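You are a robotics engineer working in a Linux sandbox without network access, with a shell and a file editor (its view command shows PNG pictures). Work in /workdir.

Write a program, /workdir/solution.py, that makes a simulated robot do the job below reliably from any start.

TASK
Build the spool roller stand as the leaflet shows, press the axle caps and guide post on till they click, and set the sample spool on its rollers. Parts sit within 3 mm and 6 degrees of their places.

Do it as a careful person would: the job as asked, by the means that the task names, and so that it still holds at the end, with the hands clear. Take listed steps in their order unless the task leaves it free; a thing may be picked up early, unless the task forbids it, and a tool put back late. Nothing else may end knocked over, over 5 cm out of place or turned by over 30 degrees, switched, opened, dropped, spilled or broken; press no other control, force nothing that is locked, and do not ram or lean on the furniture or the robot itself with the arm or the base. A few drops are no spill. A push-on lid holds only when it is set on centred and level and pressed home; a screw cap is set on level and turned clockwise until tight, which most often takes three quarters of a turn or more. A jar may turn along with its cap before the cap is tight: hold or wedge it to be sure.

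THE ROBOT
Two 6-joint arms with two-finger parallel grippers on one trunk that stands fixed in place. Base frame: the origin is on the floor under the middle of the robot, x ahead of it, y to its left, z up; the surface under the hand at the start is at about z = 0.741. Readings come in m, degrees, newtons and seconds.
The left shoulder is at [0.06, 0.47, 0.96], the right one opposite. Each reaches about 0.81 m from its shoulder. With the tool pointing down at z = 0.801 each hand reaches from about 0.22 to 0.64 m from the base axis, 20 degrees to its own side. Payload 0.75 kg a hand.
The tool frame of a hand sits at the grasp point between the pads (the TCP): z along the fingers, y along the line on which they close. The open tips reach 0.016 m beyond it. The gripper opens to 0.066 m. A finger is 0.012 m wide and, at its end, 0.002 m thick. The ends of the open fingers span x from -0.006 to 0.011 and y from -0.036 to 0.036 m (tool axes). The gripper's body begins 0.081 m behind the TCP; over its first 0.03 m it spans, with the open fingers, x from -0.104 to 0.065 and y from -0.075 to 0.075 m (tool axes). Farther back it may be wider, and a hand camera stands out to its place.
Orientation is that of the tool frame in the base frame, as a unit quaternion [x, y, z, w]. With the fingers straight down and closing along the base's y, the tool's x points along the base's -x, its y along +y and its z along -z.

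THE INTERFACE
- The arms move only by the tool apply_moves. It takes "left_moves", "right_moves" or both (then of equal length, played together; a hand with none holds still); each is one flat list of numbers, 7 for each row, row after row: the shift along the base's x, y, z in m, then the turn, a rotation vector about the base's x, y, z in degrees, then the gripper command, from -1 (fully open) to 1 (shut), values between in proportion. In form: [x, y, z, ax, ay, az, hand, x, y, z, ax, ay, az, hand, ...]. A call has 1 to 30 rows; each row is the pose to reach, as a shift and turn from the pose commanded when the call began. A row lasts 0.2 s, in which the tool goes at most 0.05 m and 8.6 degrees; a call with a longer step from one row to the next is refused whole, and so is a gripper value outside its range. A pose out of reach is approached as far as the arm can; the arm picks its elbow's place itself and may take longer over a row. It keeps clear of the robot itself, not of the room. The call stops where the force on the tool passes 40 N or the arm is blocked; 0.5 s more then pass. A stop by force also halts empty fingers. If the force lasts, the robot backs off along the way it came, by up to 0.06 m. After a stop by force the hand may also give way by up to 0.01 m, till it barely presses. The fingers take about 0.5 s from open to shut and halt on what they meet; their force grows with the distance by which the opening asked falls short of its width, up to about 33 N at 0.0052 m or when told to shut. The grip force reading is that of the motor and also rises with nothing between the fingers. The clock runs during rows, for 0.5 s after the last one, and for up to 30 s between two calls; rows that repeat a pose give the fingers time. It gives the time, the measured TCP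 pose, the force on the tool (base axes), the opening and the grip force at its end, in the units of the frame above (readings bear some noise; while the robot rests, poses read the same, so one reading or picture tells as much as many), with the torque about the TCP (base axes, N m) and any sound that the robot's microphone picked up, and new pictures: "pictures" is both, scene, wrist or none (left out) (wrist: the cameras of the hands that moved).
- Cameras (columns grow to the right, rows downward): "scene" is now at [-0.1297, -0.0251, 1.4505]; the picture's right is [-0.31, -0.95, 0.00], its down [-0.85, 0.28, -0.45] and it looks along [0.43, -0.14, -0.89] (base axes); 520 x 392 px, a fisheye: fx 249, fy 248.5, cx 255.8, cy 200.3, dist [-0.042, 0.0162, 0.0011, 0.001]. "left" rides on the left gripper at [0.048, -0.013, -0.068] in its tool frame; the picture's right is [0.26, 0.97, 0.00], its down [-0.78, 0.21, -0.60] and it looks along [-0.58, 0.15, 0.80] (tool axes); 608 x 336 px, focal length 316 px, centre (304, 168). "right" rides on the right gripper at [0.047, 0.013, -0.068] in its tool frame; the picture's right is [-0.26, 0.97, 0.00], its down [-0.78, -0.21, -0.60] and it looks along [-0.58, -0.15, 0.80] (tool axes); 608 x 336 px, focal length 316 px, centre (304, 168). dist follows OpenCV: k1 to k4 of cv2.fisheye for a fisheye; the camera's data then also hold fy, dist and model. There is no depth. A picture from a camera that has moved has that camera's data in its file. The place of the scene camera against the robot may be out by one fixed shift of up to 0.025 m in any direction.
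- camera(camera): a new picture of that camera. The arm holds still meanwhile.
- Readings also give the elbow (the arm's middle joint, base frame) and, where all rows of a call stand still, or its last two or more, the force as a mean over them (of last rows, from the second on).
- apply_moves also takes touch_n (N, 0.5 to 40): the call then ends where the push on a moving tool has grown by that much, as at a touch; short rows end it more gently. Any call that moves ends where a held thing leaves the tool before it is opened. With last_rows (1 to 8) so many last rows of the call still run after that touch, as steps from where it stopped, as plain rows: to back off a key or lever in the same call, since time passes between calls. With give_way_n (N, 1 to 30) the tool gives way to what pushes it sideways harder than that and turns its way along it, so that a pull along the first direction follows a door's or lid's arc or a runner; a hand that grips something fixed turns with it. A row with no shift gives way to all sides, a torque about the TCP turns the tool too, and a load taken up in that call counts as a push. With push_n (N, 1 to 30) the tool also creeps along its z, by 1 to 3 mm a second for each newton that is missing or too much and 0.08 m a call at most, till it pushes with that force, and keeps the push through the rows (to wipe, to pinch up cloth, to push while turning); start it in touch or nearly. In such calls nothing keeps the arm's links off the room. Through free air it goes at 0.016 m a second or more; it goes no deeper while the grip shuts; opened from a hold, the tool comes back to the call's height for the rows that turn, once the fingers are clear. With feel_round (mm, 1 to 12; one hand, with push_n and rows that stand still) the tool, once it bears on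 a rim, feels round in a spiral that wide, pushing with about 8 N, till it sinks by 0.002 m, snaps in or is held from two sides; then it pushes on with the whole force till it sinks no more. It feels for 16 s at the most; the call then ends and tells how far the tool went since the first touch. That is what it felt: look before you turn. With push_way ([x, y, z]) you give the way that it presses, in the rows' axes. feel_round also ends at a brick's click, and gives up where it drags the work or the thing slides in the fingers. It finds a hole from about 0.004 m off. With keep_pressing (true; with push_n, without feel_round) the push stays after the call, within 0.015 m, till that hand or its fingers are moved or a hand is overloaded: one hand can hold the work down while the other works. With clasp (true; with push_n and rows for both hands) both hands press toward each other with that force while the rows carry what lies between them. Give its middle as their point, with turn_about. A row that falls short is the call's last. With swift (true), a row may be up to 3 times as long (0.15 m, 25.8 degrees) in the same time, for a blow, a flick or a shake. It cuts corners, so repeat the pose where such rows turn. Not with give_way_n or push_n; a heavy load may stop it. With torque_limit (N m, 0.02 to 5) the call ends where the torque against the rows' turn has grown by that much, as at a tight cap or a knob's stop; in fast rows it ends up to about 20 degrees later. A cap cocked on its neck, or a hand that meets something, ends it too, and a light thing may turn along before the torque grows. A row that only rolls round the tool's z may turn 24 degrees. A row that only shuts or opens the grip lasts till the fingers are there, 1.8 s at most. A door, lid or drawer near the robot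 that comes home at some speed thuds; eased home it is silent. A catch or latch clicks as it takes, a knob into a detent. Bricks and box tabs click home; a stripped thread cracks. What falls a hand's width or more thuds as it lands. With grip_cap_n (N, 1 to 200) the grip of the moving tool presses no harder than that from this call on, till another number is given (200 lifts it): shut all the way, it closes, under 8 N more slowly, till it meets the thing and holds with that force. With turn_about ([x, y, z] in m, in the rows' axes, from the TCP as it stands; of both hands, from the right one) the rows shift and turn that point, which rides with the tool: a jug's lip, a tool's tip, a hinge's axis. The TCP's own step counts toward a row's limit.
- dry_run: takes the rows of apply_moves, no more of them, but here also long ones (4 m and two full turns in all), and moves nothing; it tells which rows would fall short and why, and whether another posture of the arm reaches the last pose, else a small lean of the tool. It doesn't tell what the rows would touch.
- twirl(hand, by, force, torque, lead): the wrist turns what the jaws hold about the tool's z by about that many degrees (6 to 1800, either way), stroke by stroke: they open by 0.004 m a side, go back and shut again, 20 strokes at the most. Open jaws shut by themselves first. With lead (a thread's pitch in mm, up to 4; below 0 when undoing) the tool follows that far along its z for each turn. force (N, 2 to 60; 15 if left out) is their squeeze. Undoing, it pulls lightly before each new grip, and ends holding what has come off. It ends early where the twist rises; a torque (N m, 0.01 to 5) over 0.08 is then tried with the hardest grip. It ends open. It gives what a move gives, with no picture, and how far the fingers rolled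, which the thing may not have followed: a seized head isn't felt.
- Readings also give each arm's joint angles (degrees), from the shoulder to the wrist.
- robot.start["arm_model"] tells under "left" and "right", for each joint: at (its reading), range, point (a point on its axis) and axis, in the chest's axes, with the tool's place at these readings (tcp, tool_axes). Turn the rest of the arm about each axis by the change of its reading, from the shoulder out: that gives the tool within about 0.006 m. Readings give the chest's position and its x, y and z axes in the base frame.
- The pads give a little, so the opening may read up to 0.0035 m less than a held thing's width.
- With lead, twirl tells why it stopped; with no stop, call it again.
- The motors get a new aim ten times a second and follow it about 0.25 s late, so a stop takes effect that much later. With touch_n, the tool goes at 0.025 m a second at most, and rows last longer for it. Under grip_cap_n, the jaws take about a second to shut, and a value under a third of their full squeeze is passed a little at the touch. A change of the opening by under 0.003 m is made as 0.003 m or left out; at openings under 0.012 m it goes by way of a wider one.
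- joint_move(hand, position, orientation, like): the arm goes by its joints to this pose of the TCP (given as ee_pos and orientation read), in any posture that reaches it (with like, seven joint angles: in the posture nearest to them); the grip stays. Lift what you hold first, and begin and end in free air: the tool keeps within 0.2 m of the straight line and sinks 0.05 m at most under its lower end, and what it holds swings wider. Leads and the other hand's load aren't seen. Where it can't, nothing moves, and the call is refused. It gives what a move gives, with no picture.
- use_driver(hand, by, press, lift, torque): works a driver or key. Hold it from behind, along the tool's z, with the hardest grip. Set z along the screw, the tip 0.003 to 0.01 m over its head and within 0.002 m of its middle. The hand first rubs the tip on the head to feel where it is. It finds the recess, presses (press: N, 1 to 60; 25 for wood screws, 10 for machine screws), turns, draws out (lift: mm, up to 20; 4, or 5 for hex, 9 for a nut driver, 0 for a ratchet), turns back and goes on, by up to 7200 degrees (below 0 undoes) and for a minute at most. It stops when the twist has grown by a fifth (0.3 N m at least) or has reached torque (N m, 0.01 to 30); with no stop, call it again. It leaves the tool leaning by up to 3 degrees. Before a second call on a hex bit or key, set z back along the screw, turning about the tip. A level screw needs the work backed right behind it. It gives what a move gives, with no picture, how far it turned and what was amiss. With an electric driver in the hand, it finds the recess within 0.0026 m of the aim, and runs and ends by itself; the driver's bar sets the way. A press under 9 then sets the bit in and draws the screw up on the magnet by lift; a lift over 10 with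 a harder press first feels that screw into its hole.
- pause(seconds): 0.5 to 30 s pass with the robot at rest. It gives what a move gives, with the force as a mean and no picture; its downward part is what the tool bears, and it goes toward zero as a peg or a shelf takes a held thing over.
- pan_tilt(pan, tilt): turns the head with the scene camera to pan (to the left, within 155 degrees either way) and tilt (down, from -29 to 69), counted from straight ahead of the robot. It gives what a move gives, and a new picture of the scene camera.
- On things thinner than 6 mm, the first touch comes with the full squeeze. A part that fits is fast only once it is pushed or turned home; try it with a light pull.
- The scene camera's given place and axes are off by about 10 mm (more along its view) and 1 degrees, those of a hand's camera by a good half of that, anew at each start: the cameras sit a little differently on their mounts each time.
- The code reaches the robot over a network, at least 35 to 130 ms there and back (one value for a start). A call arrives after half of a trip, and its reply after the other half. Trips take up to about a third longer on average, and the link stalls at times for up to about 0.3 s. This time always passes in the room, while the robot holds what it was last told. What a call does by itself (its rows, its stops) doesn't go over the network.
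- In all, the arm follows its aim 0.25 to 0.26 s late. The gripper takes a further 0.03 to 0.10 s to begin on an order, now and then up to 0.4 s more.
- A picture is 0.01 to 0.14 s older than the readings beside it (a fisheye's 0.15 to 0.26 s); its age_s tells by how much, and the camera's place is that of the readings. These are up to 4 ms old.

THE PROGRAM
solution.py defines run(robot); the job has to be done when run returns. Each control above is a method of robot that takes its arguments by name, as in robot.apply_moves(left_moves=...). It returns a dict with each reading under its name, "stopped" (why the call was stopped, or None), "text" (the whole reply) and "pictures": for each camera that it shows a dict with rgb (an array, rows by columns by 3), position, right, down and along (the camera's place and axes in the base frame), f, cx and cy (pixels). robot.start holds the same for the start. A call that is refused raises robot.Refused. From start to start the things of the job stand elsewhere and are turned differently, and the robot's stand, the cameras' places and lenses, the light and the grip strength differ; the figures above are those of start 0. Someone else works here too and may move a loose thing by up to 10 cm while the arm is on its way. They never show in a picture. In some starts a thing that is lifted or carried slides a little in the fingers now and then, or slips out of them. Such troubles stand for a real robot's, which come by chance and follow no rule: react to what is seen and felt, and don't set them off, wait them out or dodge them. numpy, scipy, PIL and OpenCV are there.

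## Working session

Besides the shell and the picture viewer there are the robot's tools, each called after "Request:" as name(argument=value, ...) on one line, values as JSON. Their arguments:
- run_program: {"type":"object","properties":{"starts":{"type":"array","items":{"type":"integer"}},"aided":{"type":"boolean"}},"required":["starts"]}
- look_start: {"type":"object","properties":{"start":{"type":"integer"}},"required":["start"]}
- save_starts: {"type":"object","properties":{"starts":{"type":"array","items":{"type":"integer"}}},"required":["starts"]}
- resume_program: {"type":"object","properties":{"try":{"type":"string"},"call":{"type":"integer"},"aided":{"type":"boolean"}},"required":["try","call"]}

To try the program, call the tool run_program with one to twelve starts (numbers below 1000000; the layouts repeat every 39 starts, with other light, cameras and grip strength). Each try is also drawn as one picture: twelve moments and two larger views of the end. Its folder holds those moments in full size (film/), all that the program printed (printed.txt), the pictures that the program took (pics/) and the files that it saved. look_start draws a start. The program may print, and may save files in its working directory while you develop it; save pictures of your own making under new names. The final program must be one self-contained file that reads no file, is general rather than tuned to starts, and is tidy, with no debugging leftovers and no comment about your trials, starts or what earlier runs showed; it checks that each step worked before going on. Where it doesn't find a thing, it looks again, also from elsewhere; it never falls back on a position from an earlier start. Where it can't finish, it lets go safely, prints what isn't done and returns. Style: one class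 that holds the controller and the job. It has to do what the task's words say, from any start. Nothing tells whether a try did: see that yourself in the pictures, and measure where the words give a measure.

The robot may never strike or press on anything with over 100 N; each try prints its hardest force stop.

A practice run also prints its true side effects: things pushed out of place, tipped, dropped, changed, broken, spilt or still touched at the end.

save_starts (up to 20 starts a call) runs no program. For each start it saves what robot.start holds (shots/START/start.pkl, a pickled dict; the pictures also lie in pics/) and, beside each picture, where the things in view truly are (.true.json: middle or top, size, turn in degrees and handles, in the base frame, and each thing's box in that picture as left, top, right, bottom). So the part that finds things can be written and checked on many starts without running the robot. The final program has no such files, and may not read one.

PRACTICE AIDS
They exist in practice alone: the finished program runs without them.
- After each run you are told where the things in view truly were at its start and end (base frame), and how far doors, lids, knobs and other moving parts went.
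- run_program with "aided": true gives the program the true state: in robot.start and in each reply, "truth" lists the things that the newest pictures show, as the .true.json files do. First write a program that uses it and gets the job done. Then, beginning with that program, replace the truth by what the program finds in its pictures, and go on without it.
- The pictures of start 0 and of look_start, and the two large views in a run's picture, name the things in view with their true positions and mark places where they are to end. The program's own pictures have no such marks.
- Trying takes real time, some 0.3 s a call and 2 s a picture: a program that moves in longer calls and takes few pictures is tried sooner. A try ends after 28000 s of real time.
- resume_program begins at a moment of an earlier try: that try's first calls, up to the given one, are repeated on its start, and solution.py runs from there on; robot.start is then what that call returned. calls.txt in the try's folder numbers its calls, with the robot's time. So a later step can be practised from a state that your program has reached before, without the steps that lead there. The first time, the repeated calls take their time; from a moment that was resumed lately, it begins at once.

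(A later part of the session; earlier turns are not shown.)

```bash
cd /workdir && wc -l src/*.py tools/*.py && cat src/10_head.py src/20_arm.py src/30_solids.py src/40_parts.py
```

```text
    73 src/10_head.py
    93 src/20_arm.py
    91 src/30_solids.py
   135 src/40_parts.py
   238 src/50_vision.py
    86 src/60_plan.py
   160 src/70_control.py
   204 src/72_look.py
   243 src/74_handle.py
    60 src/76_job.py
    29 tools/an1.py
    17 tools/an2.py
    15 tools/an3.py
    24 tools/an4.py
    14 tools/an5.py
    17 tools/an6.py
    12 tools/crop.py
    59 tools/dev.py
     5 tools/drv.py
    26 tools/e1.py
    22 tools/e2.py
    16 tools/e3.py
    29 tools/e4.py
    12 tools/ed.py
     8 tools/ev.py
    69 tools/exlib.py
    54 tools/fake.py
    25 tools/feas.py
    40 tools/feas2.py
    26 tools/fit_finger.py
    43 tools/fit_parts.py
    68 tools/fitbase.py
     7 tools/fits.py
    82 tools/hook.py
    12 tools/lay.py
     9 tools/lay2.py
    35 tools/mini.py
    13 tools/mkviews.py
    14 tools/mock.py
    33 tools/models_dev.py
    14 tools/mont.py
    16 tools/noise.py
    18 tools/noise2.py
    11 tools/pics.py
     3 tools/refit.py
    34 tools/replay.py
     2 tools/rerun.py
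     4 tools/resume.py
     9 tools/sagfit.py
    16 tools/t_detect.py
    14 tools/tr.py
    85 tools/vis0.py
    24 tools/x1.py
    46 tools/x2.py
    30 tools/x3.py
    38 tools/x4.py
    37 tools/x5.py
  2619 total
"""Builds the spool roller stand with two arms.

The hand cameras fit solid models of the parts to their pictures, so every grasp and every
insertion is aimed by what the hand sees, not by what its motors read. Lengths are in metres and
angles in radians; the solid models are written in millimetres.
"""
from functools import cache
from itertools import product, tee
from types import SimpleNamespace as Record

import cv2
import numpy as np
from numpy.linalg import inv, norm
from scipy.linalg import block_diag
from scipy.spatial.transform import Rotation

MM = 0.001
DEG = np.pi / 180
X, Y, Z = np.eye(3)
HANDS = ('left', 'right')


# ---------------------------------------------------------------- poses

def pose(shift=(0, 0, 0), turn=(0, 0, 0)):
    """The 4 x 4 matrix of a rotation vector followed by a shift."""
    T = np.eye(4)
    T[:3, :3] = cv2.Rodrigues(np.array(turn, float))[0]
    T[:3, 3] = shift
    return T


def nudge(step):
    """The pose of six numbers: a shift and a rotation vector."""
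    return pose(step[:3], step[3:])


def twist(T):
    """The shift and rotation vector of a pose."""
    return np.r_[T[:3, 3], Rotation.from_matrix(T[:3, :3]).as_rotvec()]


def apply(T, points):
    return np.asarray(points) @ T[:3, :3].T + T[:3, 3]


def gap(A, B):
    """Shift and turn that lead from pose A to pose B, in the axes that both are given in."""
    return np.r_[B[:3, 3] - A[:3, 3], twist(B @ inv(A))[3:]]


def moved(T, step):
    """Pose T shifted, and turned about its own origin, in the axes that it is given in."""
    result = pose(turn=step[3:]) @ T
    result[:3, 3] = T[:3, 3] + step[:3]
    return result


def frame(origin, z, y):
    """The pose with this z axis whose y axis lies nearest to the given one."""
    x = unit(np.cross(y, z))
    return np.vstack([np.c_[x, np.cross(unit(z), x), unit(z), origin], [0, 0, 0, 1]])


def turns(axis, count):
    """So many evenly spaced turns about an axis."""
    return np.array([pose(turn=axis * 2 * np.pi * k / count) for k in range(count)])


def unit(v):
    return v / (norm(v, axis=-1, keepdims=True) + 1e-12)


# ---------------------------------------------------------------- the arms

SHOULDER = {'left': np.array([0.06, 0.47, 0.96]), 'right': np.array([0.06, -0.47, 0.96])}
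LINKS = np.array([[0, 0, 0], [0, 0, 0], [0.05955, 0, 0.3], [0, 0, 0.3], [0, 0, 0], [0, 0, 0]])
AXES = np.array([Z, Y, Y, Z, Y, Z])
TOOL_LENGTH = 0.19974
JOINT_SIGNS = {'left': np.array([-1, 1, 1, -1, 1, -1]), 'right': np.ones(6)}
JOINT_LOW = np.radians([-120, -80, 30, -130, 14, -168])
JOINT_HIGH = np.radians([120, 66, 165, 130, 122, 168])
STIFFNESS = np.array([1.25, 4.7, 3.8, 1.2, 1.85, 0.25]) / DEG


def chain(side, q):
    """The frames of the six joints and of the tool."""
    frames, T = [], pose(SHOULDER[side])
    for link, axis, angle in zip(LINKS, AXES, q):
        T = T @ pose(link, axis * angle)
        frames.append(T)
    return np.array(frames + [T @ pose(Z * TOOL_LENGTH)])


def forward(side, q):
    return chain(side, q)[6]


def jacobian(side, q, point):
    """The shift and turn that each joint gives to a point that rides with the tool."""
    frames = chain(side, q)[:6]
    axes = np.einsum('jab,jb->ja', frames[:, :3, :3], AXES)
    return np.hstack([np.cross(axes, point - frames[:, :3, 3]), axes]).T


def sag(side, q):
    """How far the arm's own weight bends each joint."""
    frames = chain(side, q)
    limbs = [unit(frames[2, :3, 3] - frames[1, :3, 3]), frames[2, :3, 2], frames[6, :3, 2]]
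    moments = [[0, 5.6, 0, 0, 0, 0], [0, 2.1, 2.1, 0, 0, 0], [0, 0.5, 0.5, 0.5, 0.5, 0]]
    return (np.cross(limbs, -Z) @ jacobian(side, q, 0)[3:] * moments).sum(0) / STIFFNESS


def friction(side, q):
    """How far each joint trails its motor when it slides."""
    return np.radians([0.28, 0.27, 0.2, 0.08, 0.08, 0.24]) + abs(sag(side, q)) * [0, 0.38, 0.38, 0, 0, 0]


def softness(side, q, way):
    """How far the fingertips yield along a direction for each newton."""
    return ((way @ jacobian(side, q, apply(forward(side, q), FINGERTIPS))[:3]) ** 2 / STIFFNESS).sum()


def inverse(side, T):
    """Joint angles, elbow up and wrist unflipped, for a tool pose or an array of them."""
    wrist = T[..., :3, 3] - TOOL_LENGTH * T[..., :3, 2] - SHOULDER[side]
    upper, lower, span = norm(LINKS[2]), norm(LINKS[3]), norm(wrist, axis=-1)
    crook = np.arctan2(LINKS[2, 0], LINKS[2, 2])
    waist = np.arctan2(wrist[..., 1], wrist[..., 0])
    shoulder = np.arccos(wrist[..., 2] / span) - crook - np.arccos(
        np.clip((span ** 2 + upper ** 2 - lower ** 2) / (2 * span * upper), -1, 1))
    elbow = crook + np.arccos(np.clip((span ** 2 - upper ** 2 - lower ** 2) / (2 * upper * lower), -1, 1))
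    pitch = shoulder + elbow
    forearm = np.stack([np.cos(waist) * np.sin(pitch), np.sin(waist) * np.sin(pitch), np.cos(pitch)], -1)
    hinge = np.stack([-np.sin(waist), np.cos(waist), 0 * waist], -1)
    R = np.stack([np.cross(hinge, forearm), hinge, forearm], -2) @ T[..., :3, :3]
    return np.stack([waist, shoulder, elbow, np.arctan2(R[..., 1, 2], R[..., 0, 2]),
                     np.arccos(np.clip(R[..., 2, 2], -1, 1)), np.arctan2(R[..., 2, 1], -R[..., 2, 0])], -1)


def strain(side, T):
    """How awkward tool poses are: stretched, leaning or near a joint's end. Infinite out of reach."""
    q = inverse(side, T)
    leeway = np.minimum(q - JOINT_LOW, JOINT_HIGH - q).min(-1)
    cramps = [(70 * DEG - q[..., 2]) / (28 * DEG), 1.5 - q[..., 4] / (20 * DEG), 1.5 - leeway / (8 * DEG)]
    cost = (np.maximum(cramps, 0) ** 2).sum(0) + 0.05 * (q[..., 3] ** 2 + q[..., 5] ** 2) + 2 * (1 + T[..., 2, 2])
    return np.where(leeway > 0, cost, np.inf)


def row_count(side, a, b):
    """How many rows of a moderate length lead from one set of joint angles to another."""
    tools = [forward(side, q) for q in np.linspace(a, b, 7)]
    steps = np.array([gap(T, U) for T, U in zip(tools, tools[1:])]).reshape(6, 2, 3)
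    return 6 * (norm(steps, axis=2) / [40 * MM, 7.5 * DEG]).max()


def read_joints(side, reply):
    """The joint readings, sharpened by the finer reading of the tool's pose."""
    q = np.radians(np.delete(reply[side + '_joint angles'], 2)) * JOINT_SIGNS[side]
    tool = pose(reply[side + '_ee_pos'], Rotation.from_quat(reply[side + '_orientation']).as_rotvec())
    weight = np.repeat([1 / (0.07 * MM), 1 / (0.05 * DEG)], 3)
    rows = np.vstack([jacobian(side, q, tool[:3, 3]) * weight[:, None], np.eye(6) / (0.035 * DEG)])
    misfit = np.r_[gap(forward(side, q), tool) * weight, np.zeros(6)]
    return q + np.linalg.lstsq(rows, misfit, rcond=None)[0]


# ---------------------------------------------------------------- solid models

def prism(axis, low, high, outline, far_outline=None):
    """A convex solid between two outlines across an axis, as its two rings of corners."""
    rings = (low, outline), (high, outline if far_outline is None else far_outline)
    return np.vstack([np.insert(np.array(ring, float), axis, at, axis=1) for at, ring in rings])


def rectangle(a0, a1, b0, b1):
    return [(a0, b0), (a1, b0), (a1, b1), (a0, b1)]


def box(x0, x1, y0, y1, z0, z1):
    return prism(2, z0, z1, rectangle(x0, x1, y0, y1))


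def polygon(radius, corners=24):
    angles = np.arange(corners) * 2 * np.pi / corners
    return radius * np.c_[np.cos(angles), np.sin(angles)]


def cylinder(radius, low, high, far_radius=None, corners=24):
    """A cylinder or cone along x."""
    return prism(0, low, high, polygon(radius, corners), polygon(far_radius or radius, corners))


def make_shape(spacing, **solids_by_colour):
    """The union of convex solids: their bounding planes, and points along the edges that lie bare."""
    solids, colours, planes, edges = [], [], [], []
    for colour, group in solids_by_colour.items():
        for corners in group:
            corners, n = corners * MM, len(corners) // 2
            ring = np.arange(n)
            after = (ring + 1) % n
            a, b, c = corners[np.vstack([np.c_[ring, after, after + n], ring[:3] * n // 3, ring[:3] * n // 3 + n]).T]
            normals = unit(np.cross(unit(b - a), unit(c - a)))
            normals *= np.sign(((a - corners.mean(0)) * normals).sum(1))[:, None]
            for i, j in zip(ring, after):
                for start, end, face in (i, i + n, ring[i - 1]), (i, j, n), (i + n, j + n, n + 1):
                    run = corners[end] - corners[start]
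                    count = max(1, int(norm(run) / (spacing * MM)))
                    edges += [np.r_[corners[start] + run * (k + 0.5) / count, unit(run), normals[i], normals[face],
                                    len(solids)] for k in range(count)]
            planes.append(np.c_[normals, -(normals * a).sum(1)])
            solids.append(corners)
            colours.append(colour)
    shape = Record(spacing=spacing * MM, solids=solids, colours=np.array(colours), corners=np.vstack(solids),
                   planes=np.vstack(planes).astype(np.float32), starts=np.cumsum([0] + [len(p) for p in planes[:-1]]))
    shape.radius, shape.low, shape.high = norm(shape.corners, axis=1).max(), shape.corners.min(0), shape.corners.max(0)
    points, runs, one, other, solid = np.split(np.array(edges), [3, 6, 9, 12], axis=1)
    bare = np.ones(len(points), bool)
    for face, beyond in (one, other), (other, one):
        outward = unit(beyond - face * (face * beyond).sum(1, keepdims=True))
        bare &= distance(shape, points + 0.1 * MM * outward - 0.002 * MM * face) > 0
    shape.points, shape.runs, shape.faces = points[bare], runs[bare], np.array([one[bare], other[bare]])
    shape.paint = shape.colours[solid[bare, 0].astype(int)]
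    return shape


def distance(shape, points):
    """About how far points lie outside a shape; negative inside."""
    heights = points.astype(np.float32) @ shape.planes[:, :3].T + shape.planes[:, 3]
    return np.maximum.reduceat(heights, shape.starts, axis=-1).min(-1)


def touches(shape, points, margin):
    """Whether any of the points comes within a margin of a shape."""
    near = points[((points > shape.low - margin) & (points < shape.high + margin)).all(1)]
    return len(near) > 0 and distance(shape, near).min() < margin


def collide(shape, T, other, U, margin):
    """Whether two shapes at their poses come within a margin of each other."""
    sides = (shape, other, inv(T) @ U), (other, shape, inv(U) @ T)
    for a, b, relative in sides:
        corners = apply(relative, b.corners)
        if (corners.min(0) > a.high + margin).any() or (corners.max(0) < a.low - margin).any():
            return False
    return any(touches(a, apply(relative, b.points), margin) for a, b, relative in sides)


def cast(shape, eye, points):
    """The share of the way from the eye to each point at which the ray enters the shape, or infinity."""
    slopes = (points - eye).astype(np.float32) @ shape.planes[:, :3].T
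    slopes[slopes == 0] = 1e-12
    shares = -(shape.planes[:, :3] @ eye + shape.planes[:, 3] + 0.02 * MM).astype(np.float32) / slopes
    enter = np.maximum.reduceat(np.where(slopes < 0, shares, 0), shape.starts, axis=1)
    leave = np.minimum.reduceat(np.where(slopes > 0, shares, np.inf), shape.starts, axis=1)
    return np.where(enter < leave, enter, np.inf).min(1)


# ---------------------------------------------------------------- the hand and the kit

FINGERTIPS = np.array([3.7, 0, 16]) * MM


def finger_solids(opening):
    tip = prism(2, -36, 16, rectangle(-19.97, 19.07, 5.14, 24.61), rectangle(-1.26, 8.73, 0, 1.56))
    root = prism(1, 5.1, 27, [(19, -36), (30, -51), (33, -60), (30, -70), (-31, -70), (-20, -36)])
    return [[(solid + Y * opening / 2) * [1, side, 1] for side in (1, -1)] for solid in (tip, root)]


@cache
def finger_shape(opening):
    """The fingers as the hand's camera sees them, at an opening in millimetres."""
    tips, roots = finger_solids(opening)
    return make_shape(1.5, black=tips, unseen=roots)


@cache
def hand_shapes(opening):
    """The fingers and, with room to spare, the camera, rail, bracket and wrist."""
    body = [box(30, 67, -27, 27, -110, -63), box(-35, 35, -81, 81, -135, -66), box(-108, 0, -30, 30, -130, -77),
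            prism(2, -240, -110, polygon(48, 8))]
    return [make_shape(3, black=sum(finger_solids(opening), [])), make_shape(8, black=body)]


def vee(thickness, length, height, mouth, bottom):
    """A V block across x; the first, second and fourth measures are halves."""
    return [prism(0, -thickness, thickness, [(0, 3), (s * length, 3), (s * length, height), (s * mouth, height),
                                             (0, bottom)]) for s in (1, -1)]


def pocket():
    """A V block between two notched and chamfered walls."""
    wall = np.array([(3.92, 3), (6.83, 3), (6.83, 25), (5.25, 25), (3.92, 21.16)])
    return (vee(3.92, 16.16, 21.66, 13.25, 8) + [box(s * 3.92, s * 6.83, -5.57, 5.57, 3, 17.67) for s in (1, -1)]
            + [prism(1, e * 5.57, e * 16.16, wall * [s, 1]) for e, s in product((1, -1), repeat=2)])


def socket():
    wall = np.array([(6.25, 3), (9.43, 3), (9.43, 17.69), (7.33, 17.69), (6.25, 16.19)])
    return [prism(axis, -9.43, 9.43, wall * [s, 1]) - Y * 67.05 for axis, s in product((0, 1), (1, -1))]


def pairs(solids, x, ys, z=0):
    """Copies of solids on both sides of the middle, in rows."""
    return [solid + [s * x, y, z] for solid, s, y in product(solids, (1, -1), ys)]


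def at(x=0, y=0, z=0, turn=(0, 0, 0)):
    """A pose in millimetres and degrees."""
    return pose(np.array([x, y, z]) * MM, np.radians(turn))


def pinches(point, closing, width, leans, beyond=0, cost=0, spare=9, ways=(1, -1)):
    """Grips from above that close on a point, lean about the closing line and reach beyond the point."""
    grips = []
    for lean, way in product(leans, ways):
        along = apply(pose(turn=closing * lean * DEG), -Z)
        tool = frame((point + along * beyond) * MM, along, way * closing) @ pose(-FINGERTIPS)
        grips.append(Record(tool=tool, width=width * MM, opening=round(width + spare), cost=cost))
    return grips


def make_kind(name, colour, shape, rests, grips=(), alike=turns(X, 1), freedom=None, weight=0.2, holds=()):
    """A kind of thing: how it looks, rests on a table and is gripped, which turns leave it alike or are free."""
    return Record(name=name, colour=colour, shape=shape, rests=rests, grips=grips, alike=alike,
                  freedom=alike if freedom is None else freedom, weight=weight, holds=holds)


ROUND = turns(X, 48)
BEARING = make_kind(
    'bearing', 'blue', make_shape(1, steel=[cylinder(10.9, -3.4, 3.4)],
                                  blue=[cylinder(9.4, s * 3.3, s * 3.5) for s in (1, -1)]),
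    rests=[at(z=3.5, turn=Y * 90), at(z=11)], alike=ROUND,
    grips=[grip for beyond, cost in ((-5, 0), (-6, 0.3), (-7, 1))
           for grip in pinches((0, 0, 0), X, 7, [0], beyond, cost, ways=[1])])
ROLLER = make_kind(
    'roller', 'purple', make_shape(1.5, purple=[cylinder(11.86, -25.15, 25.15), cylinder(14.72, 25.15, 27.77),
                                                cylinder(14.72, -27.77, -25.15)]),
    rests=[at(z=15), at(z=28, turn=Y * 90)], alike=ROUND,
    grips=pinches((0, 0, 0), Y, 24, range(-50, 51, 10), 5, ways=[1]))
for two_ended in BEARING, ROLLER:
    two_ended.alike = two_ended.freedom = np.vstack([ROUND, ROUND @ at(turn=Z * 180)])
AXLE = make_kind(
    'axle', 'orange', make_shape(1.5, orange=[cylinder(9.7, 42, 56, corners=6)],
                                 steel=[cylinder(3.7, -52, 42, corners=16), cylinder(1.6, -55.5, -52, 3.7, 16)]),
    rests=[at(z=6.5, turn=Y * -2.8)], alike=turns(X, 6), freedom=ROUND, weight=0.4,
    grips=pinches((50, 0, 0), Y, 19.5, range(-30, 46, 5), 4))
CAP = make_kind(
    'axle cap', 'black', make_shape(1, black=[cylinder(9.85, -6.16, 6.16, corners=6)]
                                    + [cylinder(9.85, s * 6.16, s * 6.95, 8.9, 6) for s in (1, -1)]),
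    rests=[at(z=8.5), at(z=7, turn=Y * 90), at(z=7, turn=Y * -90)], alike=turns(X, 6), freedom=ROUND,
    grips=pinches((-1.5, 0, 0), Y, 19.5, range(-45, 46, 10), 3))
POST = make_kind(
    'guide post', 'orange', make_shape(1, orange=[box(-6, 6, -6, 6, -32.6, 23.4),
                                                  prism(1, -6.01, 6.01, polygon(9.9)) + Z * 23.4]),
    rests=[at(z=33.5), at(z=6, turn=X * 90), at(z=8.3, turn=Y * 86)], alike=turns(Z, 2),
    grips=pinches((0, 0, 8), Y, 12, range(-50, 51, 10), spare=14))
SPOOL = make_kind(
    'spool', 'green', make_shape(4, black=[cylinder(70, s * 20.2, s * 22.5, corners=48) for s in (1, -1)],
                                 green=[cylinder(57, -20.2, 20.2, corners=48)]),
    rests=[at(z=70)], alike=ROUND, weight=2.5, grips=pinches((0, 0, 0), X, 45, [0], -38, spare=20))
BASE = make_kind(
    'base', 'yellow', make_shape(2, yellow=[box(-42.6, 42.6, -79.6, 79.6, 2.26, 4.68)] + socket() + pairs(
        pocket(), 35.95, (-20, 60)) + pairs(vee(3.06, 13.96, 16.73, 10.92, 5.6), 17.05, (-20, 60))),
    rests=[at()], weight=0.8,
    grips=[grip for point, closing, width, cost in (
        ((0, -67, 11), X, 19, 0.6), ((0, -67, 11), Y, 19, 0.3), ((36, -20, 12), X, 14, 0), ((-36, -20, 12), X, 14, 0),
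        ((36, -20, 13), Y, 32, 0), ((-36, -20, 13), Y, 32, 0), ((36, 60, 12), X, 14, 0.5), ((-36, 60, 12), X, 14, 0.5),
        ((36, 60, 13), Y, 32, 0.3), ((-36, 60, 13), Y, 32, 0.3))
        for grip in pinches(point, closing, width, range(-48, 49, 12), cost=cost, spare=8)])
BEARING_RACK = make_kind(
    'bearing rack', 'purple', make_shape(2.5, grey=[box(-75.3, 75.3, -130.2, 130.2, 1, 3)] + pairs(
        pocket(), 36, (-105, -40), -4) + pairs(vee(3.06, 13.96, 16.73, 10.92, 5.6), 17.05, (30, 100), -1.1)),
    rests=[at()], holds=[(BEARING, at(x, y, 20)) for y in (-105, -40) for x in (36, -36)]
    + [(ROLLER, at(0, y, 22)) for y in (30, 100)])
AXLE_RACK = make_kind(
    'axle rack', 'green', make_shape(2.5, grey=[box(-75.5, 75.5, -125.2, 125.2, 1, 3)]
                                     + pairs(vee(3, 9, 19.1, 6, 12.8), 30, (-108, -55))),
    rests=[at()], holds=[(AXLE, at(3, y, 18)) for y in (-108, -55)] + [(SPOOL, at(0, 53.3, 74))])
LEAFLET = make_shape(20, unseen=[prism(0, -450, 450, [(0, 0), (250, 0), (250, 280), (180, 280)])])

WHOLE = Record(kind=BASE, seat=at(), way=Z)
# The leaflet's steps: a part's seat on the base, the way out of it, how far out it is free,
# its leading point, and the most newtons that it is pushed with.
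STEPS = [Record(kind=kind, seat=seat, way=way, depth=depth * MM, nose=nose * MM, force=force)
         for kind, seats, way, depth, nose, force in (
             (BEARING, [at(x, y, 24) for y in (60, -20) for x in (36, -36)], Z, 13, 0 * X, 0),
             (ROLLER, [at(0, y, 23) for y in (60, -20)], Z, 18, 0 * X, 0),
             (AXLE, [at(1, y, 23.8) for y in (60, -20)], X, 96, -52 * X, 12),
             (CAP, [at(-51, y, 24) for y in (60, -20)], -X, 12, 0 * X, 32),
             (POST, [at(0, -67, 38.5)], Z, 13, -33 * Z, 32),
             (SPOOL, [at(0, 20, 96)], Z, 10, 0 * X, 0)) for seat in seats]
```

```bash
cd /workdir && cat src/60_plan.py src/70_control.py
```

```text
# ---------------------------------------------------------------- planning

BACK_OFF = pose(-Z * 45 * MM)
LIFT = Z * 32 * MM
RUN_UP = 8 * MM


def hand_bodies(tool, opening):
    return [(shape, tool) for shape in hand_shapes(opening)]


def is_clear(side, tool, opening, obstacles, table, margin=0.5 * MM, loads=()):
    """Whether hand, forearm and loads keep a margin from the table and from (shape, pose) obstacles."""
    bodies = hand_bodies(tool, opening) + [(shape, tool @ T) for shape, T in loads]
    if min(apply(T, shape.corners)[:, 2].min() for shape, T in bodies) < table + margin:
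        return False
    forearm = np.linspace(*chain(side, inverse(side, tool))[2:4, :3, 3], 12)
    return not any(any(collide(shape, T, other, U, margin) for shape, T in bodies)
                   or touches(other, apply(inv(U), forearm), 45 * MM) for other, U in obstacles)


def make_station(kind, poses, way_out, table, obstacles, seat=()):
    """A place where a thing is gripped or let go in any of these poses, with the strain of each hand and grip.

    The bodies of the seat may touch the thing, but not the hand.
    """
    tools = poses @ np.array([grip.tool for grip in kind.grips])[:, None]
    upright = tools[..., 2, 2] < -0.5
    way = np.array([tools[upright], tools[upright] @ BACK_OFF, pose(way_out) @ tools[upright]])
    costs = np.full((2,) + upright.shape, np.inf)
    costs[:, upright] = [strain(side, way).max(0) for side in HANDS]
    return Record(kind=kind, poses=poses, way_out=way_out, table=table, obstacles=obstacles, seat=list(seat),
                  costs=costs, checked=np.zeros(costs.shape, bool))


def serves(side, grip, T, station):
    """Whether the hand gets to and from a thing at pose T, both empty and with the thing."""
    tool, shape, bodies = T @ grip.tool, station.kind.shape, station.seat + station.obstacles
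    carried = [pose(station.way_out * share) @ tool for share in (1, 0.5)]
    loads = [(shape, inv(grip.tool))] if station.way_out.any() else []
    return (is_clear(side, carried[0], grip.opening, station.obstacles, station.table, 4 * MM, loads)
            and all(is_clear(side, U, grip.opening, bodies + [(shape, T)], station.table) for U in (tool, tool @ BACK_OFF))
            and all(is_clear(side, U, grip.opening, bodies, station.table) for U in carried))


def grip_costs(*stations):
    """For each hand and grip, the least cost of serving all stations that is not ruled out yet."""
    return sum(station.costs.min(2) for station in stations) + [grip.cost for grip in stations[0].kind.grips]


def choose_grip(*stations, limit=np.inf):
    """The best hand and grip that serve all stations, with the thing's pose at each; or None."""
    while True:
        costs = grip_costs(*stations)
        hand, number = np.unravel_index(costs.argmin(), costs.shape)
        plan = Record(cost=costs.min(), side=HANDS[hand], grip=stations[0].kind.grips[number], poses=[])
        if plan.cost >= limit:
            return None
        for station in stations:
            choice = hand, number, station.costs[hand, number].argmin()
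            plan.poses.append(station.poses[choice[2]])
            if not (station.checked[choice] or serves(plan.side, plan.grip, plan.poses[-1], station)):
                station.costs[choice] = np.inf
                break
            station.checked[choice] = True
        else:
            return plan


def free_spots(kind, outline, obstacles, table, pitch, yaws):
    """The poses in which a thing stands apart from all obstacles, with its middle inside an outline."""
    def cells(points):
        return np.clip(points[..., :2] / (2 * MM) + 600, 0, 1199).astype(np.int32)

    inside, taken = np.zeros((2, 1200, 1200), np.uint8)
    cv2.fillConvexPoly(inside, cv2.convexHull(cells(outline)), 1)
    for shape, T in obstacles:
        cv2.fillConvexPoly(taken, cv2.convexHull(cells(apply(T, shape.corners))), 1)
    firm, free = ~grown(1 - inside, 12).T, (grown(inside, 20) & ~grown(taken, 5)).T
    middles = np.array([(x, y, table) for x, y in product(np.arange(-1, 1, pitch), repeat=2)])
    poses = np.array([pose(middle) @ yaws @ kind.rests[0]
                      for middle in middles[firm[tuple(cells(middles).T)]]]).reshape(-1, 4, 4)
    rim = np.array(list(product(*np.linspace(kind.shape.low, kind.shape.high, 7).T)))
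    return np.array([T for T in poses if free[tuple(cells(apply(T, rim)).T)].all()])


# ---------------------------------------------------------------- the controller and the job

OPEN = 66
PARKED = {side: at(330, y, 1040, Y * 180) for side, y in zip(HANDS, (420, -420))}
ON_TABLE = certainty((20, 20, 0.3, 0.15, 0.15, 10))
ANYHOW = certainty((30, 30, 30, 5, 5, 10))
IN_PLACE = certainty((3, 3, 0.4, 0.2, 0.2, 3))
SLID = certainty((1, 1, 0.01, 0.01, 0.01, 1))
BETWEEN_HANDS = certainty((0.4, 0.4, 0.3, 0.2, 0.2, 0.2))


class Builder:
    """Moves the arms, keeps track of the things on the table and works through the leaflet."""

    def __init__(self, robot):
        self.robot, self.table, self.things, self.fence, self.heard = robot, 0.741, [], [], ''
        self.base, self.parts, self.outline, self.done = None, [], None, 0
        self.arms = {}
        for side in HANDS:
            picture = robot.start['pictures'][side]
            camera = frame(picture['position'], np.array(picture['along']), picture['down'])
            self.arms[side] = Record(
                side=side, mount=inv(forward(side, read_joints(side, robot.start))) @ camera, pose=np.eye(4),
                offset=np.zeros(6), sureness=np.diag(np.radians([1, 0.4, 0.6, 2, 1.5, 3]) ** -2),
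                bias=np.zeros(6), drag=np.zeros(6), lessons=0, push=np.zeros(3), opening=OPEN, load=None)
        self.read(robot.start)

    # ------------------------------------------------------------ moving

    def other(self, arm):
        return self.arms[HANDS[arm.side == 'left']]

    def read(self, reply):
        self.reply = reply
        self.heard += reply['text'].lower()
        for side, arm in self.arms.items():
            before, arm.q = arm.pose, read_joints(side, reply) + arm.offset
            arm.pose, arm.width = forward(side, arm.q), reply[side + '_grip_width']
            if arm.load:
                self.shift(arm.load, arm.pose @ inv(before) @ arm.load.pose)

    def command(self, arm, q, way):
        """The motor angles that bring the soft joints to q against weight, friction and the wanted push."""
        force = arm.push + Z * (arm.load.kind.weight if arm.load else 0)
        torques = jacobian(arm.side, q, apply(forward(arm.side, q), FINGERTIPS))[:3].T @ force
        lead = torques / STIFFNESS - sag(arm.side, q) + arm.bias + way * (friction(arm.side, q) + arm.drag)
        return q - arm.offset + lead

    def aim_at(self, arm, aim):
        """Sends the motors to these angles outright, which is more exact than by rows."""
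        T = forward(arm.side, aim)
        self.read(self.robot.joint_move(hand=arm.side, position=T[:3, 3].tolist(),
                                        orientation=Rotation.from_matrix(T[:3, :3]).as_quat().tolist(),
                                        like=self.reply[arm.side + '_joint angles']))
        arm.aim = aim

    def anchor(self, arm):
        """Tells an arm to stay where it is, so that later rows start from a known command."""
        arm.push = np.zeros(3)
        self.aim_at(arm, self.command(arm, arm.q, 0))

    def heed_stop(self, arm):
        stopped = self.reply['stopped']
        if stopped:
            self.anchor(arm)
            raise RuntimeError(stopped)

    def send(self, arm, path):
        """Plays motor angles, a row each."""
        for first in range(0, len(path), 30):
            aims = path[first:first + 30]
            steps = np.array([gap(forward(arm.side, arm.aim), forward(arm.side, aim)) for aim in aims])
            rows = np.c_[steps[:, :3], steps[:, 3:] / DEG, np.full(len(aims), 1 - 2 * arm.opening / OPEN)]
            self.read(self.robot.apply_moves(**{arm.side + '_moves': rows.ravel().tolist()}))
            arm.aim = aims[-1]
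            self.heed_stop(arm)

    def hop(self, arm, aim):
        """Makes a short move."""
        try:
            self.aim_at(arm, aim)
            self.heed_stop(arm)
        except self.robot.Refused:
            self.send(arm, np.linspace(arm.aim, aim, 4 + int(row_count(arm.side, arm.aim, aim)))[1:])

    def drive(self, arm, q, free=True):
        """Moves an arm straight to joint angles. In free air, what it misses by teaches its bias and drag."""
        way = np.sign(q - arm.q) * (abs(q - arm.q) > 0.03 * DEG)
        first, last = self.command(arm, arm.q, way), self.command(arm, q, way)
        rows = row_count(arm.side, first, last)
        if rows > 0.1 and abs(first - arm.aim).max() > 0.5 * DEG:
            self.hop(arm, first)
        if rows < 0.5:
            self.hop(arm, last)
        else:
            shares = (1 - np.cos(np.linspace(0, np.pi, 3 + int(1.6 * rows)))) / 2
            self.send(arm, first + np.outer(shares[1:], last - first))
            arm.lessons = 0
        if free:
            arm.lessons += 1
            miss = np.clip(q - arm.q, -0.5 * DEG, 0.5 * DEG) / (min(arm.lessons + 3, 9) if rows < 0.5 else 9)
            arm.bias += miss * abs(way)
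            arm.drag += 0.6 * miss * way

    def joints_for(self, arm, T, focus):
        """Joint angles for a tool pose. A slight change is made without the elbow, and is exact at the focus."""
        q = inverse(arm.side, T)
        if abs(q[2] - arm.q[2]) < 0.8 * DEG:
            rows = jacobian(arm.side, q, focus) * np.repeat([1, 0.03], 3)[:, None]
            q += (arm.q[2] - q[2]) * np.insert(-np.linalg.pinv(np.delete(rows, 2, 1)) @ rows[:, 2], 2, 1)
        return q

    def glide(self, arm, T, stride=15 * MM, within=np.inf, focus=None, free=True):
        """Moves the tool along a line in strides, then corrects till the focus is within so much of its place."""
        focus = apply(T, FINGERTIPS) if focus is None else focus
        start, step = arm.pose, gap(arm.pose, T)
        for share in np.linspace(0, 1, 2 + int(norm(step[:3]) / stride))[1:]:
            U = moved(start, step * share)
            self.drive(arm, self.joints_for(arm, U, focus), free)
        for attempt in range(12):
            if norm(apply(arm.pose @ inv(T), focus) - focus) < within * (1 + attempt / 10):
                break
            self.drive(arm, self.joints_for(arm, T, focus), free)

    def route(self, arm, goal):
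        """Joint angles along the lowest way to a tool pose that touches nothing, or None."""
        loads = placed(self.group(arm.load), inv(arm.pose) @ arm.load.pose) if arm.load else []
        obstacles = self.bodies(arm.load) + self.fence + self.hand(self.other(arm))
        ends = np.array([apply(T, FINGERTIPS) for T in (arm.pose, goal)])
        for height in 0, 0.08, 0.11, 0.15, 0.2, 0.26, 0.32:
            knots = [arm.q, inverse(arm.side, goal)]
            for T in arm.pose, goal:
                rise = self.table + height - T[2, 3]
                if rise > 0:
                    above = pose(rise * (Z + 0.25 * unit(SHOULDER[arm.side] - T[:3, 3]) * [1, 1, 0])) @ T
                    knots.insert(-1, np.clip(inverse(arm.side, above), JOINT_LOW, JOINT_HIGH))
            tools = (forward(arm.side, q) for a, b in zip(knots, knots[1:])
                     for q in np.linspace(a, b, 2 + int(2 * row_count(arm.side, a, b)))[1:])
            if all(is_clear(arm.side, T, round(arm.width / MM), obstacles, self.table,
                            min(15 * MM, 0.2 * norm(ends - apply(T, FINGERTIPS), axis=1).min()), loads) for T in tools):
                return knots[1:]
        return None

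    def travel(self, arm, goal):
        knots = self.route(arm, goal)
        if knots is None:
            raise RuntimeError('there is no free way for the hand')
        for q in knots:
            self.drive(arm, q)

    def park(self, arm):
        if norm(gap(arm.pose, PARKED[arm.side])) > 0.05:
            self.travel(arm, PARKED[arm.side])

    def set_fingers(self, arm, opening):
        """Opens the fingers to so many millimetres; 0 grips."""
        if opening != arm.opening:
            arm.opening = opening
            self.send(arm, [arm.aim] * 3)
```

```bash
cd /workdir && cat src/74_handle.py src/76_job.py
```

```text
    # ------------------------------------------------------------ handling

    def recheck(self, thing, view, prior=IN_PLACE):
        """Corrects a thing's pose from a fresh view. Returns the fit, or None if the thing is not about there."""
        for reaches in (8, 5, 3, 2), (24, 16, 12, 8, 5, 3, 2):
            found = self.match(thing, [view], thing.pose, prior, reaches)
            if found.support > (0.38 if 'steel' in thing.kind.shape.colours else 0.5) and found.shown > 15:
                self.shift(thing, found.pose)
                return found
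        return None

    def tie_to_base(self, view):
        """Corrects the place of a view's camera by the base that it shows; tells whether it does."""
        known = self.base.pose
        found = self.recheck(self.base, view)
        view.camera = known @ inv(self.base.pose) @ view.camera
        self.shift(self.base, known)
        return bool(found)

    def pick_station(self, thing, *gone):
        return make_station(thing.kind, thing.pose @ thing.kind.alike, LIFT, self.table,
                            self.bodies(thing, *gone) + self.fence)

    def table_station(self, thing, T):
        return make_station(thing.kind, T @ thing.kind.alike, LIFT, self.table, self.bodies(thing) + self.fence)

    def seat_station(self, step, stage, base, out, extra=()):
        """A step's seat on a base at this pose, once so many steps are done."""
        built = [(done.kind.shape, base @ done.seat) for done in [WHOLE] + STEPS[:stage] if done is not step]
        return make_station(step.kind, base @ step.seat @ step.kind.freedom, base[:3, :3] @ step.way * out, self.table,
                            [*extra, *self.bodies(self.base, *self.parts[:stage + 1]), *self.fence], built)

    def backing(self, number, base):
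        """What the second hand holds in a step, and how: the base against an axle, an axle against its cap."""
        step = STEPS[number]
        if step.kind is AXLE:
            thing, station = self.base, self.seat_station(WHOLE, number + 1, base, 0)
            station.costs += [[norm(apply(grip.tool, FINGERTIPS) - apply(step.seat, step.nose)) / 0.04 + grip.tool[0, 2] * -2]
                              for grip in BASE.grips]
        else:
            thing, station = self.parts[number - 2], self.seat_station(STEPS[number - 2], number, base, 0)
            station.costs += [[2 * (1 + grip.tool[0, 2]) + (grip.tool[0, 0] > 0)] for grip in AXLE.grips]
        station.costs[int((base[1, 0] > 0) == (step.kind is CAP))] = np.inf
        plan = choose_grip(station)
        return plan and Record(thing=thing, side=plan.side, grip=plan.grip, seat=inv(base) @ plan.poses[0])

    def step_station(self, number, base):
        """The seat of a step, with the second hand in the way where one is needed."""
        step = STEPS[number]
        backing = self.backing(number, base) if step.kind in (AXLE, CAP) else None
        extra = hand_bodies(base @ backing.seat @ backing.grip.tool, 40) if backing else []
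        station = self.seat_station(step, number, base, step.depth + RUN_UP, extra)
        if step.kind in (AXLE, CAP):
            station.costs[HANDS.index(backing.side) if backing else slice(2)] = np.inf
        station.backing = backing
        return station

    def close_on(self, arm, thing, grip):
        """Goes in from just behind a grip and shuts the fingers."""
        tool = thing.pose @ grip.tool
        self.glide(arm, tool @ pose(-Z * 18 * MM), within=1.2 * MM)
        self.glide(arm, tool @ pose(-Z * 2 * MM), stride=9 * MM)
        self.glide(arm, tool, within=0.7 * MM)
        self.set_fingers(arm, 0)
        if not -4 * MM < arm.width - grip.width < 2 * MM:
            self.release(arm, grip)
            raise RuntimeError(f'the fingers missed the {thing.kind.name}')

    def pick(self, thing, target):
        """Lifts a thing with a grip that also serves the target station; returns the plan."""
        for _ in range(4):
            plan = choose_grip(self.pick_station(thing), target)
            if not plan:
                break
            arm = self.arms[plan.side]
            self.shift(thing, plan.poses[0])
            self.park(self.other(arm))
            self.set_fingers(arm, plan.grip.opening)
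            self.travel(arm, thing.pose @ plan.grip.tool @ BACK_OFF)
            view = self.look(arm)
            for member in filter(None, (thing.on, thing)):
                if not self.recheck(member, view):
                    self.refind(member)
                    break
            else:
                if norm(gap(plan.poses[0], thing.pose)[:3]) < 8 * MM:
                    self.close_on(arm, thing, plan.grip)
                    arm.load, thing.on = thing, None
                    self.glide(arm, pose(Z * 4 * MM) @ arm.pose, free=False)
                    self.glide(arm, pose(LIFT - Z * 4 * MM) @ arm.pose, free=False)
                    return plan
        raise RuntimeError(f'the {thing.kind.name} cannot be gripped')

    def gauge(self, thing, views, prior):
        """Corrects a thing's pose by one view after the other; tells whether any of them shows it."""
        seen = False
        for view in views:
            found = self.recheck(thing, view, prior)
            if found:
                seen, prior = True, inv(inv(prior + found.information) + inv(BETWEEN_HANDS))
        return seen

    def inspect(self, arm, grip, views):
        """Measures how the load really lies in the fingers."""
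        thing = arm.load
        if arm.width < grip.width - 4 * MM:
            raise RuntimeError(f'the {thing.kind.name} slipped out of the fingers')
        if not self.gauge(thing, views, certainty((1.5, 0.5, 1.5, 2, 5, 1.5), thing.pose, arm.pose @ pose(FINGERTIPS))):
            raise RuntimeError(f'the {thing.kind.name} lies askew in the fingers')

    def holding_at(self, arm, T):
        """The tool pose that brings the load to a pose."""
        return T @ inv(arm.load.pose) @ arm.pose

    def release(self, arm, grip):
        self.ease_off(arm)
        arm.load = None
        self.set_fingers(arm, grip.opening)
        self.glide(arm, arm.pose @ BACK_OFF, stride=16 * MM)

    def move_to_spot(self, thing, T):
        """Sets a thing down elsewhere on the table."""
        plan = self.pick(thing, self.table_station(thing, T))
        arm, goal = self.arms[plan.side], plan.poses[1]
        self.travel(arm, self.holding_at(arm, pose(LIFT) @ goal))
        self.inspect(arm, plan.grip, [self.look(arm)])
        self.glide(arm, self.holding_at(arm, pose(Z * 4 * MM) @ goal), within=1.5 * MM)
        self.glide(arm, self.holding_at(arm, pose(-Z * MM) @ goal), free=False)
        self.release(arm, plan.grip)
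        self.shift(thing, goal)
        if not self.recheck(thing, self.view_of(goal[:3, 3], 0.13 + thing.kind.shape.radius), ON_TABLE):
            self.refind(thing)

    def line_up(self, arm, grip, step, seat):
        """Hovers the load before its seat and measures both with the cameras of both hands."""
        self.travel(arm, self.holding_at(arm, self.base.pose @ pose(step.way * (step.depth + RUN_UP)) @ seat))
        tool = self.holding_at(arm, self.base.pose @ seat)
        second = self.view_of(apply(arm.load.pose, step.nose) - self.base.pose[:3, :3] @ step.way * RUN_UP,
                              0.16 + step.kind.shape.radius, tool[:3, 1],
                              hand_bodies(tool, OPEN) + hand_bodies(tool @ BACK_OFF, OPEN))
        own = self.look(arm)
        if not self.gauge(self.base, [second, own], IN_PLACE):
            raise RuntimeError('the base does not show where it should be')
        self.inspect(arm, grip, [own] + [second] * self.tie_to_base(second))

    def back_up(self, arm, backing):
        """Takes hold of what a part is pushed against. The base is also pressed onto the table."""
        self.set_fingers(arm, backing.grip.opening)
        self.travel(arm, self.base.pose @ backing.seat @ backing.grip.tool @ BACK_OFF)
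        known = self.base.pose
        self.recheck(self.base, self.look(arm))
        backing.thing.pose = self.base.pose @ backing.seat
        self.close_on(arm, backing.thing, backing.grip)
        if backing.thing is self.base:
            arm.push = -Z * 14
            self.drive(arm, arm.q, free=False)
        self.shift(self.base, known)
        self.recheck(self.base, self.look(self.other(arm)), SLID)

    def press(self, arm, step, seat, backer):
        """Feeds the load in by small steps, pushing as much as it takes; tells whether it got home.

        The soft arms would swerve if they were just sent beyond what stops them. So what a step falls
        short by is turned into a push straight along the way, which a backing hand returns.
        """
        goal, way, force, self.heard = self.base.pose @ seat, self.base.pose[:3, :3] @ step.way, 0, ''
        stay = backer and backer.q
        hold = apply(backer.pose, FINGERTIPS) if backer else None
        soft = sum(softness(hand.side, hand.q, way) for hand in (arm, backer) if hand)
        out = (arm.load.pose - goal)[:3, 3] @ way
        while force < step.force:
            aim = out - min(3 * MM, 3 * soft)
            T = pose(way * aim) @ goal
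            arm.push = -way * force
            if backer:
                backer.push = way * force
                self.drive(backer, stay, free=False)
            self.drive(arm, self.joints_for(arm, self.holding_at(arm, T), apply(T, step.nose)), free=False)
            yielded = apply(backer.pose, FINGERTIPS) - hold if backer else 0
            out = ((arm.load.pose - goal)[:3, 3] - yielded) @ way
            B = self.base.pose[:3, :3].T
            print('dbg', round(force, 1), 'out', round(out / MM, 1), 'nose', (B @ (apply(arm.load.pose, step.nose) - apply(T, step.nose)) / MM).round(1),
                  'turn', (B @ gap(T, arm.load.pose)[3:] / DEG).round(1), 'F', (B @ self.reply[arm.side + '_contact_force']).round(0), *([(B @ yielded / MM).round(1)] if backer else []))
            if 'click' in self.heard or (step.kind is AXLE and out < MM) or out < -8 * MM:
                break
            force = max(0, force + (out - aim) / soft + (force > 2 and out - aim > 1.5 * MM))
        home = 'click' in self.heard or (step.kind is AXLE and out < 4 * MM)
        self.ease_off(arm, backer)
        return home

    def ease_off(self, *arms):
        """Takes the push off the hands where they are."""
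        holds = [(arm, arm.q, arm.push) for arm in arms if arm and arm.push.any()]
        for share, (arm, q, push) in product((0.8, 0.6, 0.4, 0.2, 0), holds):
            arm.push = push * share
            self.drive(arm, q, free=False)

    def insert(self, arm, grip, step, seat, backing):
        """Brings the load into its seat; where it snags, draws it out, measures anew and tries again."""
        def advance(out, **how):
            T = self.base.pose @ pose(step.way * out) @ seat
            self.glide(arm, self.holding_at(arm, T), focus=apply(T, step.nose), **how)
            return (inv(self.base.pose) @ arm.load.pose - seat)[:3, 3] @ step.way < out + 6 * MM

        helper = self.other(arm)
        for _ in range(3):
            self.line_up(arm, grip, step, seat)
            if backing:
                self.back_up(helper, backing)
            advance(step.depth + RUN_UP - 2 * MM, within=1.2 * MM)
            advance(step.depth + 2 * MM, stride=3 * MM, within=0.7 * MM)
            if step.force:
                home = self.press(arm, step, seat, helper if step.kind is CAP else None)
            else:
                home = all(advance(out, free=False) for out in np.linspace(step.depth, -MM, 4)[1:])
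            self.look(arm), self.look(helper)
            if not home:
                advance(step.depth + RUN_UP, stride=4 * MM, free=False)
            if backing:
                self.release(helper, backing.grip)
            if home:
                return
        raise RuntimeError(f'the {step.kind.name} does not go in')

    def mount(self, number):
        """Does one step of the leaflet and checks it."""
        step, thing, base = STEPS[number], self.parts[number], self.base.pose
        station = self.step_station(number, base)
        plan = self.pick(thing, station)
        arm, seat = self.arms[plan.side], inv(base) @ plan.poses[1]
        self.insert(arm, plan.grip, step, seat, station.backing)
        self.release(arm, plan.grip)
        thing.pose = self.base.pose @ seat
        if station.backing:
            view = self.view_of(thing.pose[:3, 3], 0.2, self.base.pose[:3, 1] + Z)
        else:
            view = self.look(self.other(arm))
        self.recheck(self.base, view)
        thing.pose, thing.on = self.base.pose @ seat, self.base
        self.recheck(thing, view, certainty((2, 2, 2, 3, 3, 3)))
        print('seat', gap(seat, inv(self.base.pose) @ thing.pose) / U6)
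        thing.pose = self.base.pose @ seat

    # ------------------------------------------------------------ the job

    def best_spot(self, numbers):
        """Where on the table the base lets the hands do these steps most easily, or None."""
        picks = {n: self.pick_station(self.parts[n], self.base, *self.parts[:n]) for n in numbers}
        least = {n: choose_grip(picks[n]) for n in numbers}
        numbers = sorted(filter(least.get, numbers), key=lambda n: STEPS[n].kind not in (AXLE, CAP))
        spots = [self.base.pose, *free_spots(BASE, self.outline, self.bodies(self.base), self.table, 0.02, turns(Z, 24))]
        limit, best, bounds = 6, None, np.zeros(len(spots))
        for (k, T), n in product(enumerate(spots), numbers):
            if bounds[k] < limit:
                seat = self.seat_station(STEPS[n], n, T, STEPS[n].depth + RUN_UP)
                bounds[k] = max(bounds[k], grip_costs(picks[n], seat).min() - least[n].cost)
        for k in np.argsort(bounds):
            worst = bounds[k]
            for n in numbers:
                if worst < limit:
                    plan = choose_grip(self.step_station(n, spots[k]), picks[n], limit=limit + least[n].cost)
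                    worst = max(worst, plan.cost - least[n].cost) if plan else np.inf
            if worst < limit:
                limit, best = worst - 0.1, spots[k]
        return best

    def bring_within_reach(self, thing, target):
        """If no one grip serves both a thing's place and the target, sets it down where a second grip can."""
        source = self.pick_station(thing)
        direct = choose_grip(source, target)
        limit, best = direct.cost - 3 if direct else np.inf, None
        if limit < 0:
            return
        spots = free_spots(thing.kind, self.outline, self.bodies(thing), self.table, 0.03, turns(Z, 12))
        stops = [self.table_station(thing, T) for T in spots]
        for stop in sorted(stops, key=lambda stop: grip_costs(source, stop).min() + grip_costs(stop, target).min()):
            first = choose_grip(source, stop, limit=limit - grip_costs(stop, target).min())
            second = first and choose_grip(stop, target, limit=limit - first.cost)
            if second:
                limit, best = first.cost + second.cost - 0.2, stop
        if best:
            self.move_to_spot(thing, best.poses[0])

    def stage_base(self):
        spot = self.best_spot(range(self.done, len(STEPS)))
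        self.bring_within_reach(self.base, self.table_station(self.base, spot))
        self.move_to_spot(self.base, spot)

    def prepare(self):
        self.survey()
        self.stage_base()
        self.calibrate_arms(0.2, 0.08, 4)

    def build(self):
        self.prepare()
        for self.done in range(self.done, len(STEPS)):
            self.mount(self.done)
        for arm in self.arms.values():
            self.park(arm)


def run(robot):
    Builder(robot).build()
```

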